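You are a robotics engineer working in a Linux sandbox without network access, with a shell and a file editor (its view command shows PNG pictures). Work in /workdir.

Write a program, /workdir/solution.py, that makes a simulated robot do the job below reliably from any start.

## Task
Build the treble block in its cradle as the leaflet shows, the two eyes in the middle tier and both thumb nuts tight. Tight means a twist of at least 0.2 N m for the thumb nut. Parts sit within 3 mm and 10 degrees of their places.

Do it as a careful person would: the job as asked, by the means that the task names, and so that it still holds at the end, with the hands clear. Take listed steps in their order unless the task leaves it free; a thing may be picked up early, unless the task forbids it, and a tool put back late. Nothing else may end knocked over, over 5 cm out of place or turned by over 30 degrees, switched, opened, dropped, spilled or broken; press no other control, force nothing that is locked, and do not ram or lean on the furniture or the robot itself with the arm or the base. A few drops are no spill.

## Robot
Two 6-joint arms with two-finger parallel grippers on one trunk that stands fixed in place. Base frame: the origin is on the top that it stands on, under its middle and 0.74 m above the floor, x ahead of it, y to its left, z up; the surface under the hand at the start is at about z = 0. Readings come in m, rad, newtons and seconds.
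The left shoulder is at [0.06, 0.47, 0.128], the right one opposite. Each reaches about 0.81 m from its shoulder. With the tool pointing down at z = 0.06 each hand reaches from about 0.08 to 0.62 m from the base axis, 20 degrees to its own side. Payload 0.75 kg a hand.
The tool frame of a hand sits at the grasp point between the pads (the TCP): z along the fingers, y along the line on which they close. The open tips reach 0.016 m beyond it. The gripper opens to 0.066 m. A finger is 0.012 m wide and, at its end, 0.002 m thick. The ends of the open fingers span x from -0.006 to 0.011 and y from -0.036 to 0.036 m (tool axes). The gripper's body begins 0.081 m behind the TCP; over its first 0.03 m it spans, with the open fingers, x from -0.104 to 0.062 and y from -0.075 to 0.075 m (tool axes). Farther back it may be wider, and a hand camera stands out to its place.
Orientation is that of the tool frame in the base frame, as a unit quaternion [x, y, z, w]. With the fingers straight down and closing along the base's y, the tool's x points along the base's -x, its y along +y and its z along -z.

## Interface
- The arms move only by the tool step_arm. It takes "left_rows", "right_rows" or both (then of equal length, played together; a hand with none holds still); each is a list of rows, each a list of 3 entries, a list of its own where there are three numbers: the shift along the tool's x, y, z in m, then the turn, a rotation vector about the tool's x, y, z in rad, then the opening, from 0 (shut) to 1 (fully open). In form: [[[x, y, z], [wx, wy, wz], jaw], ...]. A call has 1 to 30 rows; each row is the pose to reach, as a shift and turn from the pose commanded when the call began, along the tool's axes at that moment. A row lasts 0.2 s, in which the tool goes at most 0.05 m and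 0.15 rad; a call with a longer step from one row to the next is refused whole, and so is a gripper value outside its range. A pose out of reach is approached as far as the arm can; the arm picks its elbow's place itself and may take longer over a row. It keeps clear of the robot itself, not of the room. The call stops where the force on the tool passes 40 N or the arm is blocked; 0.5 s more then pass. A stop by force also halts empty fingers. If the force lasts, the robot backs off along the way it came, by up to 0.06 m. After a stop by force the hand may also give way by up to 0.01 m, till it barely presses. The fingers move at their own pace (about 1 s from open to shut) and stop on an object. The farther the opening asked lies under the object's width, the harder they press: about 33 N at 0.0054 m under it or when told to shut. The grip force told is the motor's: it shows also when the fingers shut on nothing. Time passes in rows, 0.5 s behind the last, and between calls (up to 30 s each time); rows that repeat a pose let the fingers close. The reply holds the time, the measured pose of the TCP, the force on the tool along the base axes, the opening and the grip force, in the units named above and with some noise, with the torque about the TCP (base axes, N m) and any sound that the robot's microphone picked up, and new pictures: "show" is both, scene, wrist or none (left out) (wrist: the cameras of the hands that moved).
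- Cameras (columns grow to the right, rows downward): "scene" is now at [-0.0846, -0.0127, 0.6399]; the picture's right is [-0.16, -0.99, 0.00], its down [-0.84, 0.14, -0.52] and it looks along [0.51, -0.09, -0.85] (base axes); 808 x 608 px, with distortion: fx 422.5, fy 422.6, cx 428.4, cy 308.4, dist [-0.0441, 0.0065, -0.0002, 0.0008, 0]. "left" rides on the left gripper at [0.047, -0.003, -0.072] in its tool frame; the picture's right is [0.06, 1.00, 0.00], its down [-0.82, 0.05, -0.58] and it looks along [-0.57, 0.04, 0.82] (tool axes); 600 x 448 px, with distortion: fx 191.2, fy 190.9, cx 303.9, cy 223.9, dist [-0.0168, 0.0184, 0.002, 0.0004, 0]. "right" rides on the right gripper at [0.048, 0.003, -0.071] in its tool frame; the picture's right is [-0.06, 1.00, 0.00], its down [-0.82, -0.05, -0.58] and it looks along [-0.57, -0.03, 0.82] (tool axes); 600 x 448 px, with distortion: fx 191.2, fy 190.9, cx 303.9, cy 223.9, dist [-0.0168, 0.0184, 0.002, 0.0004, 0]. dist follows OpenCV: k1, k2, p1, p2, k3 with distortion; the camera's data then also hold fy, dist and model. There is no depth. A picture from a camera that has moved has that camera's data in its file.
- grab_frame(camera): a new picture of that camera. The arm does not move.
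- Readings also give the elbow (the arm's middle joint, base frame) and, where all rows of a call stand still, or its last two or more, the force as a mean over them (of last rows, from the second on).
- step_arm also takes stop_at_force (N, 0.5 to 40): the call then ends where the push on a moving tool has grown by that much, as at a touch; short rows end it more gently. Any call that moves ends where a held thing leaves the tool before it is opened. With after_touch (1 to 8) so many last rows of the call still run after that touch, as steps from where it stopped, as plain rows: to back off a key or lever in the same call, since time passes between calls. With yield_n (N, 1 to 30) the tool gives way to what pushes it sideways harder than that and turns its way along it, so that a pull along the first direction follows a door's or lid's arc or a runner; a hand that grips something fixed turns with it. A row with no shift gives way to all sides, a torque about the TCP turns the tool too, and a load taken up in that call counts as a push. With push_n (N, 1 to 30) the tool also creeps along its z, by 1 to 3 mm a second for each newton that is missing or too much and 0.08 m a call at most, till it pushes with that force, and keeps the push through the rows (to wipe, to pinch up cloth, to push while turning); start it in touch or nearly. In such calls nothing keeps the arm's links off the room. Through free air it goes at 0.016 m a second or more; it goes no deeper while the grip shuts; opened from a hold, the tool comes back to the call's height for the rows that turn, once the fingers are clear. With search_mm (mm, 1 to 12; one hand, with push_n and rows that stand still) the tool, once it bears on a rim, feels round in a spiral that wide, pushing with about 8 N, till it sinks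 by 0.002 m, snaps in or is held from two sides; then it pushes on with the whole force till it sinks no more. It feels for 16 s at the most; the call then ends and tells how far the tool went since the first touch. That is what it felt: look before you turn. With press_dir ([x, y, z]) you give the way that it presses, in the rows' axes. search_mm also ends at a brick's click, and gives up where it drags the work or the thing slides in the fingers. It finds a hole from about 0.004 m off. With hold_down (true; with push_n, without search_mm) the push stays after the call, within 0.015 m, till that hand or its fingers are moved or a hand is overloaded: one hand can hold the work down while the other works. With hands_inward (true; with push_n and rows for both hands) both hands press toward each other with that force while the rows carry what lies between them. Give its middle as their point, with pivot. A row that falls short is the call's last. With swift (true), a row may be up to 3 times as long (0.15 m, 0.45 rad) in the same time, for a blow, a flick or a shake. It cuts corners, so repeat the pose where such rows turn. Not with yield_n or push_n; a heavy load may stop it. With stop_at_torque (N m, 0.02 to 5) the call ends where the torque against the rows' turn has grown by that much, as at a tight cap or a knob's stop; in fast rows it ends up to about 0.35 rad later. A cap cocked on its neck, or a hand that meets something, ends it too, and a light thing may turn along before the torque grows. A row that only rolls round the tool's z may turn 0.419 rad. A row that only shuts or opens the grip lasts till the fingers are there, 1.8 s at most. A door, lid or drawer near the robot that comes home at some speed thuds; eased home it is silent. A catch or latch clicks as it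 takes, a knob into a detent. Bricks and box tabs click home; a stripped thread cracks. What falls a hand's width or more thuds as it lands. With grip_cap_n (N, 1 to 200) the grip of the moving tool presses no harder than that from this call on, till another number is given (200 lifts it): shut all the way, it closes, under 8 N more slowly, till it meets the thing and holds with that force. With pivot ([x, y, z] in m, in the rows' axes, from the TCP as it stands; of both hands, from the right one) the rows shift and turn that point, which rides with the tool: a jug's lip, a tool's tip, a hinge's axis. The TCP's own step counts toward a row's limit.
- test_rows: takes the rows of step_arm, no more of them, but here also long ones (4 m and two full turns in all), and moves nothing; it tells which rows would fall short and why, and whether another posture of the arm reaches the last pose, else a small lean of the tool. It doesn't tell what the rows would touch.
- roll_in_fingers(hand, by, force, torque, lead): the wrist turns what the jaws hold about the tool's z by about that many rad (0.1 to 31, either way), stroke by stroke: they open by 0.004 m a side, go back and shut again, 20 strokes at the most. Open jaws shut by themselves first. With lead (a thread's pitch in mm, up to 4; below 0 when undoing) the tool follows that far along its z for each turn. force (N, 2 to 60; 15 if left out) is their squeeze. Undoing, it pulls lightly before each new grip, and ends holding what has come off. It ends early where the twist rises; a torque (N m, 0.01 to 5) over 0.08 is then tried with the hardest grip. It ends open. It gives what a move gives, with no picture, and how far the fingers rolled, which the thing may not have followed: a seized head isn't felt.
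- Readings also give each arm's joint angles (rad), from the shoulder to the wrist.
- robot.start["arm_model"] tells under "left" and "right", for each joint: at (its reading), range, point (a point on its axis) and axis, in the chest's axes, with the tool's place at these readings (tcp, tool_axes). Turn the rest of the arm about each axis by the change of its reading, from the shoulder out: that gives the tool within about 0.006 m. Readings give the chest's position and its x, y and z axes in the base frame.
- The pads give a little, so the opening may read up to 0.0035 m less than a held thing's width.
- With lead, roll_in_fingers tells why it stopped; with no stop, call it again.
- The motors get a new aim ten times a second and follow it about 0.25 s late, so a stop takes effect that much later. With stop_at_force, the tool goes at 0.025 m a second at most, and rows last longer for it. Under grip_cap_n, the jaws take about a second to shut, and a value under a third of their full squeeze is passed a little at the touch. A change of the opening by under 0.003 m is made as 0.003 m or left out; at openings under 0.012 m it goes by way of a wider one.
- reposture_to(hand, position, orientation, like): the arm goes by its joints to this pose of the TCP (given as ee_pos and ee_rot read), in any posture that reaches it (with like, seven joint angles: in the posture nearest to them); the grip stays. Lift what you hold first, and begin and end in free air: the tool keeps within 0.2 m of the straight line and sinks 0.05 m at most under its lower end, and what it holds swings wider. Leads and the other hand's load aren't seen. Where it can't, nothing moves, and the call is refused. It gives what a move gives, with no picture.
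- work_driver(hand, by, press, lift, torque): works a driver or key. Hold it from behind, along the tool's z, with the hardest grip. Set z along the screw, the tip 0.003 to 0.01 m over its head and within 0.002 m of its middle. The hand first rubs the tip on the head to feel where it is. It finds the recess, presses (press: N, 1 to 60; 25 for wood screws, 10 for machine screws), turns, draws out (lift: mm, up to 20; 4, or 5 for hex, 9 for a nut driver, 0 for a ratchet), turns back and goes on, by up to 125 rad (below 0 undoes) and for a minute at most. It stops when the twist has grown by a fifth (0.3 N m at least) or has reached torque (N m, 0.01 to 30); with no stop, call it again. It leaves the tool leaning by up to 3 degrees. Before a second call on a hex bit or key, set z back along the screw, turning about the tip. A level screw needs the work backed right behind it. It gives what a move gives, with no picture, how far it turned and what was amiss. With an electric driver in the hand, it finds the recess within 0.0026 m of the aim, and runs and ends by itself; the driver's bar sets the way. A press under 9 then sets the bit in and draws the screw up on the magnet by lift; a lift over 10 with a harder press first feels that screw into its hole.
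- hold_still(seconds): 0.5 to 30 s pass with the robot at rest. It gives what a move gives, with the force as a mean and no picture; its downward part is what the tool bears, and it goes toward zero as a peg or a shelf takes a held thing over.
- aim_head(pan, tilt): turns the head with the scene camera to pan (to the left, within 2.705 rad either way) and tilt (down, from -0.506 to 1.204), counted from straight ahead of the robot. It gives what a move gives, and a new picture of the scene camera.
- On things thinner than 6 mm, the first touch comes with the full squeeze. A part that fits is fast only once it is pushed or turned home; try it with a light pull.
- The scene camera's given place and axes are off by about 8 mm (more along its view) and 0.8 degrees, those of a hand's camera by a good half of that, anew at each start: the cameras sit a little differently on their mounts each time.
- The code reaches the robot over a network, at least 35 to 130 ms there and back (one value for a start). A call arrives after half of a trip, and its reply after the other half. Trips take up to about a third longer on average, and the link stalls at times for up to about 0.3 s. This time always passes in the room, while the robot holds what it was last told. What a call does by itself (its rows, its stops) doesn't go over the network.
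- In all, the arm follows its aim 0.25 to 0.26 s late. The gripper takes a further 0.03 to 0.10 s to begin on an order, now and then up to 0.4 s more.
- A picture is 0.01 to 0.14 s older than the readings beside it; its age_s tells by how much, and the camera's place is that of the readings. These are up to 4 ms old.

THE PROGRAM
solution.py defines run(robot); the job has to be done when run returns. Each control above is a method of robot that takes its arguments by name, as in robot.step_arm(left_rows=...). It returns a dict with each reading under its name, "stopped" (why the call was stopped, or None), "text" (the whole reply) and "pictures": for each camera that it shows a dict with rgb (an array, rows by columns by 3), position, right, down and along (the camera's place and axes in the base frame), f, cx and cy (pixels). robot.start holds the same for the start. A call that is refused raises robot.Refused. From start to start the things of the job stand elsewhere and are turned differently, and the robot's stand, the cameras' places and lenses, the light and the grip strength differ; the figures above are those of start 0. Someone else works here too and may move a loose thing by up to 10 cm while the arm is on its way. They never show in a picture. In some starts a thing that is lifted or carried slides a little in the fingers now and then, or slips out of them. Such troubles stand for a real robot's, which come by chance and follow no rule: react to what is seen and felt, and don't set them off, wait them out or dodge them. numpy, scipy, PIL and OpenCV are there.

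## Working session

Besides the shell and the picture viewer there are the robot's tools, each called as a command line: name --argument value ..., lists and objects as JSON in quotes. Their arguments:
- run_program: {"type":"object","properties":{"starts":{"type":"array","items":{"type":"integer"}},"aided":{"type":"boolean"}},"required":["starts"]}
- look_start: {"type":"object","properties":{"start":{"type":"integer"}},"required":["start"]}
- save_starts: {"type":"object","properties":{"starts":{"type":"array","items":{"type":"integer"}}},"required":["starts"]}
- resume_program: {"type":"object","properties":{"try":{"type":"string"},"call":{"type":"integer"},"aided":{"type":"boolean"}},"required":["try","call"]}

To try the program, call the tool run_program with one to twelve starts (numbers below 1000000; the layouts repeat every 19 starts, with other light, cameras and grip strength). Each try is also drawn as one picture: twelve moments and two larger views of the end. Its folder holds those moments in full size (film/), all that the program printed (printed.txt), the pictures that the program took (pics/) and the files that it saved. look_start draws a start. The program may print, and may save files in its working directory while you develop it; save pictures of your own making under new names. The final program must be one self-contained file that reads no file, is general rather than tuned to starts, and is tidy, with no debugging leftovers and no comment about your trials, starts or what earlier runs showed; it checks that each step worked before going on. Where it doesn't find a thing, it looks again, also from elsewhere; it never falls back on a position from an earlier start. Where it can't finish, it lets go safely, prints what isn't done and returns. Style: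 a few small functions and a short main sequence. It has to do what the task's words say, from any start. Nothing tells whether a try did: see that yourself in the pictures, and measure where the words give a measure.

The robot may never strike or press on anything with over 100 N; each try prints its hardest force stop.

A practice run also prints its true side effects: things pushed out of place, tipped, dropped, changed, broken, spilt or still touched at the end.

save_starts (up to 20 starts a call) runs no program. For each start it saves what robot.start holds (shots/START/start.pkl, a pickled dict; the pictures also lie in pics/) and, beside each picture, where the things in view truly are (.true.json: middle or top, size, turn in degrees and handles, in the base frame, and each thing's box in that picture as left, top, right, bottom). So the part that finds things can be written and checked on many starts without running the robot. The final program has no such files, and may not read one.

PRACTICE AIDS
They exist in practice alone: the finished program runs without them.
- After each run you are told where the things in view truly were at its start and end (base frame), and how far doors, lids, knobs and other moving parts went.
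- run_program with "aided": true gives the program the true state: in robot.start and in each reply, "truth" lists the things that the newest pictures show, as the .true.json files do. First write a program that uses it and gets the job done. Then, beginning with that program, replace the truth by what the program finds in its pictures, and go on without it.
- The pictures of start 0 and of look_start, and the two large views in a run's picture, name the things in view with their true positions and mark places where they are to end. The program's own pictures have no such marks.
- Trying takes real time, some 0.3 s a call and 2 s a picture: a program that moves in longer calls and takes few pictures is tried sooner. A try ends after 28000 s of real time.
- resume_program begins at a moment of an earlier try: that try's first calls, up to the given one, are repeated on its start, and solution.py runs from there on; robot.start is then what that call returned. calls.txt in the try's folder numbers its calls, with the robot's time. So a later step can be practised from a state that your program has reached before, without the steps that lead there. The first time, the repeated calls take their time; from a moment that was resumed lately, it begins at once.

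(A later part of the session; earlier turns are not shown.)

View /workdir/w/b.png

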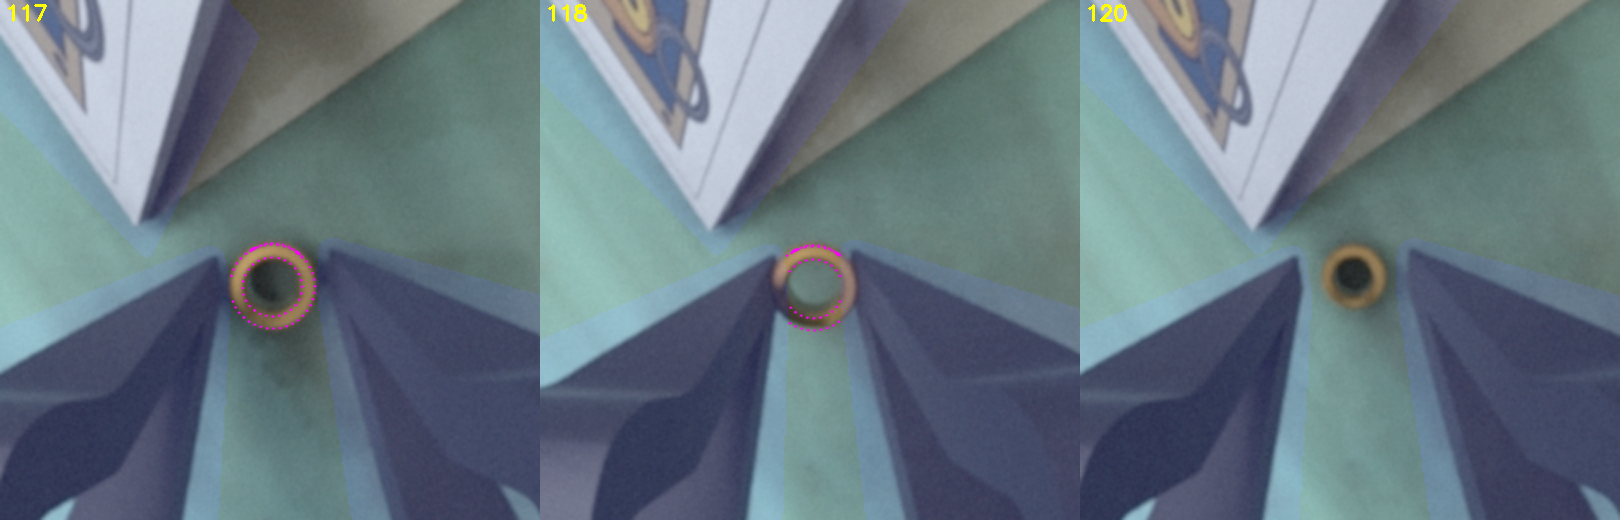

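```bash
cd /workdir && wc -l s/*.py && ls
```

```text
  155 s/a_geo.py
  146 s/b_shapes.py
  288 s/c_view.py
  109 s/d_belief.py
  205 s/e_arm.py
  218 s/f_plan.py
  360 s/g_world.py
  402 s/h_work.py
   24 s/z_main.py
 1907 total
__pycache__
mk
pics
runs
s
shots
solution.py
start0
w
```

```bash
cd /workdir && cat s/h_work.py s/z_main.py
```

```text
# ---------------------------------------------------------------- the leaflet's steps

LEFT, MIDDLE, RIGHT = 1, 0, -1
TIER, PARTITION, SHEAVE, THREAD_START = 17 * MM, 10 * MM, 16 * MM, 102 * MM
PAST_RIM = 6.5 * MM  # a part that is caught on a rim does not seem to sink as far as this


def steps():
    """Kind, place along the block and height over the bolted cheek's underside, in the leaflet's order."""
    found, z = [("bolted cheek", MIDDLE, 0)], CHEEK_TOP
    for left, right, lid in (("wooden spacer", "wooden spacer", "partition"), ("small eye", "large eye", "partition"),
                             ("wooden spacer", "wooden spacer", "strapped cheek")):
        found += [(left, LEFT, z), (right, RIGHT, z), ("bush", MIDDLE, z), ("sheave", MIDDLE, z), (lid, MIDDLE, z + TIER)]
        z += TIER + PARTITION
    return found + [("nut", LEFT, THREAD_START), ("nut", RIGHT, THREAD_START)]


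def seat_for(world, kind, side, z):
    if kind == "bolted cheek":
        return Seat(flat(z=BOARD), world.one("cradle"), (6 * MM,))
    cheek = world.one("bolted cheek")
    T = flat(yaw=np.pi * (side * cheek.T[1, 0] < 0)) @ flat(abs(side) * BOLT * MM, z=z)
    if kind == "nut":  # at the end of its reach the hand has to lean a little
        away = min((((cheek.T @ T)[:3, 3] - shoulder(s)) * [1, 1, 0] for s in SIDES), key=np.linalg.norm)
        lean = np.cross(away, UP) * max(0, 1 - 0.552 / np.linalg.norm(away)) / HAND
        T = T @ twist(np.r_[0, 0, 0, lean @ (cheek.T @ T)[:3, :3]])
    rims = {"nut": (STUD_TOP - z,), "bush": (POST_TOP - z,), "sheave": (POST_TOP - z, SHEAVE)}
    return Seat(T, cheek, rims.get(kind, (STUD_TOP - z, POST_TOP - z)))


# ---------------------------------------------------------------- taking and putting

def offset(thing, T):
    """How far the thing is from T: sideways at the worse of its ends, upward, and by its tilt."""
    reach = 0.046 if LOOKS_ALIKE[thing.kind] == 2 else 0.007 * (LOOKS_ALIKE[thing.kind] == 1)
    seen = inv(T) @ thing.place()
    ends = apply(seen, np.array([[reach, 0, 0], [-reach, 0, 0]]))
    return np.hypot(ends[:, 0] - [reach, -reach], ends[:, 1]).max(), seen[2, 3], np.arccos(min(1, seen[2, 2]))


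def like_turned(seat, thing):
    """Of the turns of the seat that look alike, the one nearest to the part's."""
    step = 2 * np.pi / LOOKS_ALIKE[thing.kind]
    return seat.turned(step * round(yaw_of(inv(seat.place()) @ thing.place()) / step))


def is_threaded(thing, seat):
    """Whether the part is on the posts or in the cradle, so that it cannot be carried off."""
    near = seat.base is not None and gap(thing.place(), seat.place()) < 8 * MM
    return near and offset(thing, seat.place())[1] < seat.rims[0] - 3 * MM


def is_nearly_home(thing, seat):
    """Whether the part is better let go than held on to. A sheave may sit tight from the top of its bush on."""
    top = seat.rims[-1] + 2 * MM if thing.kind == "sheave" else min(FARTHEST_DROP, seat.rims[-1] - PAST_RIM)
    return offset(thing, seat.place())[1] < top


def is_seated(thing, T):
    aside, high, tilt = offset(thing, T)
    return aside < 3 * MM and high < 2.5 * MM and tilt < 0.06


def grasp(world, way):
    """Comes down on the part, checking that it is still there, and shuts the fingers on it."""
    arm, thing = way.arm, way.thing
    hold, arm.jaw = inv(thing.T) @ way.tool, way.grip.opening
    world.make_room(arm)
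    arm.travel(arm.joints_for(shifted(way.tool, UP * (HOVER + 0.015))), world.relief())
    for height in (HOVER, 0, 0, 0, 0):
        arm.come_down(shifted(thing.T @ hold, UP * height), 0.015 if height else 0.03, show=True)
        shares = world.look(arm)
        if shares.get(thing, 0) < (0.35 if height else 0.3):
            world.forget(thing)
            raise Trouble(f"the {thing.kind} is not where it was")
        if height and world.forget_moved(arm.view, arm.camera, shares):
            raise Trouble("things have been moved")
        miss = arm.tool()[:3, 3] - (thing.T @ hold)[:3, 3]
        print("  pick", (miss / MM - UP * height / MM).round(1), "share %.2f" % shares[thing])  #DBG
        if np.hypot(*miss[:2]) < 2 * MM and miss[2] < 1.5 * MM:
            break
    else:
        raise Trouble(f"the fingers do not get round the {thing.kind}")
    way.haven, thing.share = arm.tool(), shares[thing]
    arm.set_jaw(0)
    print("  width %.1f of %.1f" % (arm.width / MM, way.grip.width / MM), arm.reply[arm.side + "_grasp_force"])  #DBG
    if not -5 * MM < arm.width - way.grip.width < 2 * MM:
        world.forget(thing)
        raise Trouble(f"the {thing.kind} is not between the fingers")
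    world.belief.attach(thing, arm)
    world.belief.doubt(thing, spread((1.5, 1.5, 0.2), (8, 8, 50)), keep=1)


def carry(world, arm, seat):
    """Lifts the part, and brings it close to the place over its seat."""
    arm.line(shifted(arm.tool(arm.goal), UP * 0.03), show=True)
    watch_load(world, arm, reach=7)
    above = seat.place(seat.rims[0] + 0.02) @ inv(arm.load.T)
    aside = (shoulder(arm.side) * [1, 0.3, 0] - above[:3, 3]) * [1, 1, 0]
    near = shifted(above, (0.06 if seat.base else 0) * aside / np.linalg.norm(aside) + UP * 0.012)
    arm.travel(arm.joints_for(near), world.relief(), show=True)
    watch_load(world, arm)


def watch_load(world, arm, reach=4):
    """Takes in a picture of what the hand holds, which may have slid since the last one."""
    thing = arm.load
    world.belief.doubt(thing, adjoint(inv(thing.T)) * spread(0.1, (2, 5, 2)), keep=1)
    share = world.look(arm, reach=reach).get(thing, 0)
    if share < 0.8 * thing.share:
        world.belief.doubt(thing, adjoint(inv(thing.T)) * spread((4, 0.5, 4), (15, 120, 30)), keep=1)
        before = thing.T  #DBG
        for wide in (20, 6):
            world.track(arm.view, arm.camera, [thing], wide)
        print("slid?", thing.kind, "%.2f %.2f" % (thing.share, share), (untwist(thing.T @ inv(before)) * 1e3).round(1))  #DBG
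        share = world.look(arm).get(thing, 0)
    if share < 0.45:
        raise Trouble(f"the {thing.kind} has slipped")
    thing.share = share


def line_up(world, arm, seat, height, tolerance):
    """Comes down to this height over the seat, again and again, till the part is right above it."""
    for attempt in range(10):
        arm.come_down(seat.place(height) @ inv(arm.load.T), 0.01, show=True)
        watch_load(world, arm)
        print("  line %.0f" % (height / MM), (untwist(inv(seat.place(height)) @ arm.load.place()) * 1e3).round(1), "%.2f" % arm.load.share)  #DBG
        aside, _, tilt = offset(arm.load, seat.place(height))
        if aside < tolerance * (1 + attempt / 6) and tilt < 0.03:
            return
    raise Trouble(f"the {arm.load.kind} cannot be lined up")


def lower(world, arm, seat, height):
    """Lowers the part to this height over its seat, by steps short enough to press but lightly if it catches."""
    thing, start = arm.load, offset(arm.load, seat.place())[1]
    for step in np.linspace(start, height, int(abs(start - height) / 0.02) + 2)[1:]:
        T, radii = seat.place(step), [2.5 * MM, 4.5 * MM]
        if thing.kind == "nut":
            arm.sink(max(0, offset(thing, T)[1]))
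        else:
            arm.line(T @ inv(thing.T), step=4 * MM)
        print("  lower %.0f" % (step / MM), (untwist(inv(T) @ thing.place()) * 1e3).round(1), np.round(arm.reply[arm.side + "_contact_force"], 1))  #DBG
        for attempt in range(4):
            high = offset(thing, T)[1]
            if high > 2.5 * MM and not arm.is_borne():
                arm.bear_down(min(high, 4 * MM))
                print("  bear", (untwist(inv(T) @ thing.place()) * 1e3).round(1), np.round(arm.reply[arm.side + "_contact_force"], 1))  #DBG
            elif high > 3.5 * MM and radii and not is_nearly_home(thing, seat):
                arm.wiggle(radii.pop(0), show=True)
                watch_load(world, arm)
                print("wiggle", thing.kind, "%.0f %.1f" % (step / MM, high / MM), (untwist(inv(T) @ thing.place()) * 1e3).round(1), np.round(arm.reply[arm.side + "_contact_force"], 1))  #DBG
        _, high, tilt = offset(thing, T)
        if high > 3.5 * MM or tilt > 0.05:
            return False
    return True


def thread_on(world, arm, seat, drop):
    """Brings the held part down past each rim. Once past the last one, it is not lifted again."""
    for attempt in range(8):
        height = offset(arm.load, seat.place())[1]
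        ahead = [rim for rim in seat.rims if rim - PAST_RIM < height]
        if ahead:
            if ahead[0] < seat.rims[0] and height > ahead[0] + 0.02:
                lower(world, arm, seat, ahead[0] + 0.014)
            line_up(world, arm, seat, ahead[0] + 4 * MM, 2 * MM if seat.base is None else MM if ahead[1:] else 0.6 * MM)
        height = max(drop, ahead[0] - 10 * MM) if ahead else drop
        went_down = lower(world, arm, seat, height)
        if not ahead or (height == drop if went_down else is_nearly_home(arm.load, seat)):
            return
    raise Trouble(f"the {arm.load.kind} catches on its way down")


def work_home(world, arm, seat):
    """Presses a sheave that sits tight on its bush down while turning it, always the same way round."""
    sheave, centre, relief = arm.load, seat.place(), world.relief()
    hand = HAND_POINTS + HAND_SPREAD * arm.width
    tools = [centre @ flat(yaw=yaw) @ inv(sheave.T) for yaw in np.linspace(-0.3, 0.3, 13)]
    room = [min(relief.clearance(apply(T, hand), SNUG), room_to_limits(arm.joints_for(T)) / 50, 0) for T in tools]
    tools = [T for T, left in zip(tools, room) if left > room[6] - MM]
    for force in (18, 24, 24, 28):
        high = offset(sheave, centre)[1]
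        if high < 1.5 * MM:
            return
        arm.line(shifted(tools[0], UP * high))
        path = [shifted(T, UP * high / 2) for T in [tools[0]] * 3 + tools + [tools[-1]] * 2]
        arm.follow([arm.joints_for(T) for T in path], force=force)
        print("pressed", force, len(tools), "%.1f" % (high / MM), (untwist(inv(centre) @ sheave.place()) * 1e3).round(1), np.round(arm.reply[arm.side + "_contact_force"], 1))  #DBG
        arm.follow([arm.joints_for(shifted(tools[-1], UP * offset(sheave, centre)[1]))] * 3, show=True)
        watch_load(world, arm)
        print("after", (untwist(inv(centre) @ sheave.place()) * 1e3).round(1), "%.2f" % sheave.share)  #DBG


def let_go(world, arm, opening, seat):
    """Opens the hand on a part, and sees that it lies in its place. The pin may hide a bush that is far down it."""
    thing, T = arm.load, seat.place()
    felt_home = thing.kind == "bush" and is_threaded(thing, seat) and is_nearly_home(thing, seat)
    arm.set_jaw(opening)
    thing.T, thing.holder, arm.load = T, None, None
    world.belief.doubt(thing, spread((1, 1, 2), (20, 20, 40)))
    arm.line(shifted(arm.tool(arm.goal), UP * 0.014), show=True)
    share = world.look(arm).get(thing, 0)
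    print("  put", (untwist(inv(T) @ thing.T) * 1e3).round(1), "share %.2f" % share)  #DBG
    if felt_home:
        thing.T = T
    elif share < 0.5 or not is_seated(thing, T):
        raise Trouble(f"the {thing.kind} does not lie in its place")


def move(world, take, give, seat):
    """Takes a part and puts it on its seat, which may be a place on the table."""
    arm, thing = take.arm, take.thing
    grasp(world, take)
    if is_threaded(thing, seat):
        seat = like_turned(seat, thing)
    else:
        seat = seat.turned(give.yaw - take.yaw)
        carry(world, arm, seat)
    thread_on(world, arm, seat, give.drop)
    if seat.base and thing.kind == "sheave":
        work_home(world, arm, seat)
    if seat.base and thing.kind != "bolted cheek":
        world.belief.doubt(seat.base, spread((0.5, 0.5, 0), (0.5, 0.5, 8)), keep=1)
    if seat.base and thing.kind == "nut":
        screw_on(world, arm, thing, seat)
    else:
        let_go(world, arm, take.grip.opening, seat)
    thing.built = seat.base is not None
    if not thing.built:
        thing.T = upright(thing.T)
        world.belief.doubt(thing, LYING)
    arm.line(shifted(arm.tool(arm.goal), UP * (seat.rims[0] + 0.012)), step=0.015)


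# ---------------------------------------------------------------- the thumb nuts

STROKE, TIGHT, WRIST_FRICTION, OVER_NUT = 2.7, 0.2, 0.055, 13 * MM
ON_NUT = next(grip for grip in GRIPS["nut"] if grip.is_straight)


def grip_anew(world, arm, nut, seat, angle):
    """Turns the wrist back above the nut, and comes down round it again. Tells if the nut is in sight."""
    arm.set_jaw(ON_NUT.opening)
    arm.nod_up(OVER_NUT)
    arm.roll(angle, 0.41, show=True)
    world.belief.doubt(nut, spread((0.6, 0.6, 1), (5, 5, 0)), keep=1)
    share = world.look(arm, reach=6).get(nut, 0)
    print("  above", ((arm.tool()[:3, 3] - nut.T[:3, 3] - UP * ON_NUT.tool[2, 3]) / MM).round(1), "share %.2f" % share, "z %.1f" % (nut.T[2, 3] / MM))  #DBG
    q = arm.joints_for(pose(seat.place()[:3, :3], nut.T[:3, 3]) @ ON_NUT.tool)
    T = arm.tool(np.r_[q[:5], angle])
    for height in (OVER_NUT, 6 * MM, 6 * MM):
        arm.come_down(T, height)
        miss = arm.tool()[:3, 3] - T[:3, 3]
        print("  regrip", (miss / MM).round(1))  #DBG
        if np.hypot(*miss[:2]) < 1.5 * MM and abs(miss[2]) < 2.5 * MM:
            break
    return share > 0.35


def run_down(arm, run):
    """One stroke of the wrist, slower near the end of the thread. Tells if a twist has ended it."""
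    arm.jaw = 0
    arm.sink(0.7 * MM if run > 0.5 * MM else 2 * MM)
    try:
        arm.roll(STROKE, 0.41 if run < 2.8 * MM else 0.21, stop_at_torque=0.75 * TIGHT)
    except Stopped:
        return True
    return False


def tighten(arm):
    """Turns on slowly till the fingers slip. Returns the twist that they have put on the nut."""
    arm.jaw, twists = 0, []
    for _ in range(7):
        arm.roll(arm.command[5] + 0.04, 0.05)
        twists.append(-forward(arm.q, arm.side)[:3, 2] @ arm.reply[arm.side + "_wrist_torque"] - WRIST_FRICTION)
        print("  twist %.2f lag %.0f w %.1f" % (twists[-1], (arm.command[5] - arm.q[5]) * 1e3, arm.width / MM), (arm.tool()[:3, 3] / MM).round(1), arm.reply[arm.side + "_grasp_force"])  #DBG
    return np.convolve(twists, np.ones(3) / 3, "valid").max()


def screw_on(world, arm, nut, seat):
    """Runs a nut that sits on its stud down the thread, stroke by stroke, and tightens it."""
    resists, twists = False, [0]
    nut.T = upright(nut.place(), nut.place()[2, 3])
    nut.holder = arm.load = None
    world.belief.doubt(nut, spread(1, (10, 10, 0)))
    for stroke in range(20):
        if arm.jaw > 0 or stroke:
            felt = abs(arm.width - ON_NUT.width) < 4 * MM
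            if not grip_anew(world, arm, nut, seat, 0.17 * len(twists) - 0.17 - STROKE) and not felt:
                raise Trouble("the nut is not on its stud")
        run = seat.place()[2, 3] - nut.T[2, 3]
        if resists and run > 2.5 * MM:
            twists.append(tighten(arm))
            resists = twists[-1] > TIGHT / 2
        else:
            resists = run_down(arm, run)
        print("  stroke", stroke, resists, "q %.2f lag %.0f w %.1f" % (arm.q[5], (arm.command[5] - arm.q[5]) * 1e3, arm.width / MM), arm.reply[arm.side + "_contact_force"], arm.reply[arm.side + "_wrist_torque"])  #DBG
        if max(twists) > TIGHT * (1.4 if len(twists) < 5 else 1.1):
            print("tight after", stroke, "%.1f" % (run / MM), np.round(twists[1:], 2), arm.reply[arm.side + "_grasp_force"])  #DBG
            arm.set_jaw(ON_NUT.opening)
            return
    raise Failure("the nut does not get tight")


# ---------------------------------------------------------------- after a mishap

def free_hand(world, way, seat):
    """Lets go of what the hand holds, on the posts if it is there and else on the table, and raises the hand."""
    arm, thing = way.arm, way.arm.load
    if thing:
        arm.set_jaw(0)
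        if arm.width > 5 * MM and not is_threaded(thing, seat):
            arm.travel(arm.joints_for(shifted(way.haven, UP * HOVER)), world.relief())
            arm.come_down(shifted(way.haven, UP * 2 * MM), 0.02)
        thing.T = thing.place()
        thing.holder = arm.load = None
        world.forget(thing)
    arm.set_jaw(max(way.grip.opening, arm.width + PLAY))
    arm.rise(0.03, show=True)


def come_onto(world, arm, nut):
    """Brings the open hand straight down round a nut that sits on its stud."""
    relief = world.relief(without=nut)
    ways = cheapest([Way(arm, ON_NUT, LOOKS_ALIKE["nut"], nut.T, relief, 0.02, 4 * MM)], 1)
    if not ways:
        raise Trouble("the nut is out of reach")
    arm.jaw = ON_NUT.opening
    world.make_room(arm)
    arm.travel(arm.joints_for(shifted(ways[0].tool, UP * 0.02)), relief)
    arm.come_down(ways[0].tool, 0.015)


def find_on_posts(world, way, seat):
    """Looks for a part that has left the hand over its seat. A nut that sits on its stud is screwed on from there."""
    kind, tilts = way.thing.kind, 0.2 * np.array([[0, 0], [1, 0], [-1, 0], [0, 1], [0, -1]])
    starts = [seat.place(height) @ twist(np.r_[0, 0, 0, tilt, 0])
              for height in np.arange(-4 * MM, seat.rims[0] + 4 * MM, 4 * MM) for tilt in tilts]
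    world.forget(way.thing)
    thing = world.examine(kind, seat.place(SIGHT_LEVEL)[:3, 3], starts)
    way.thing = thing or way.thing
    if thing and is_threaded(thing, seat):
        print("on posts", kind, (untwist(inv(seat.place()) @ thing.T) * 1e3).round(1))  #DBG
        if kind == "nut":
            thing.T = seat.place(offset(thing, seat.place())[1])
            come_onto(world, way.arm, thing)
            screw_on(world, way.arm, thing, seat)
            way.arm.rise(0.03)
        thing.built = kind == "nut" or is_seated(thing, like_turned(seat, thing).place())


def recover(world, way, seat):
    """Frees the hand and finds out where things are now."""
    free_hand(world, way, seat)
    first = way.arm
    if gap(way.thing.T, seat.place()) < 0.025 and not way.thing.built:
        find_on_posts(world, way, seat)
        first = None
    if first or world.missing():
        world.recount(first)


# ---------------------------------------------------------------- one step of the leaflet

def candidates(world, kind, last):
    """The parts to choose from: first any that does not lie flat on the table, then the one moved last."""
    if not world.loose(kind):
        world.recount()
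    things = world.loose(kind)
    if not things:
        raise Failure(f"no {kind} was found")
    astray = [thing for thing in things if tilt_of(thing.T) > 0.1 or thing.T[2, 3] > 4 * MM]
    return astray[:1] or [thing for thing in things if last and thing is last.thing] or things


def fit_part(world, kind, side, z):
    """Brings a part of this kind to its seat, by way of the table where one grip will not do."""
    built, take, upset, failed = sum(thing.built for thing in world.things), None, False, []
    for attempt in range(20):
        seat = seat_for(world, kind, side, z)
        try:
            if upset:
                recover(world, take, seat)
                upset = False
            elif tilt_of((things := candidates(world, kind, take))[0].T) > FALLEN:
                take, haven = plan_righting(world, things[0])
                grasp(world, take)
                take.haven, upset = haven, True
            else:
                take, give, to = plan_move(world, things, seat, failed)
                move(world, take, give, to)
        except Trouble as trouble:
            print("Trying again, as", trouble)
            failed.append(take)
            upset = take is not None
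        if sum(thing.built for thing in world.things) > built and not upset:
            return
    raise Failure(f"the {kind} cannot be got into its place")


def leave(world):
    """Opens the hands and takes them clear."""
    for arm in world.arms:
        try:
            arm.load = None
            arm.set_jaw(arm.width + 2 * PLAY)
            world.park(arm)
        except Stopped as trouble:
            print(trouble)


def run(robot):
    world, to_do = World(robot), steps()
    try:
        world.survey()
        while to_do:
            fit_part(world, *to_do[0])
            to_do.pop(0)
        print("The block is built and both nuts are tight.")
    except (Failure, robot.Refused) as trouble:
        print(f"Stopped, as {trouble}. Not fitted:", ", ".join(step[0] for step in to_do))
    leave(world)
```

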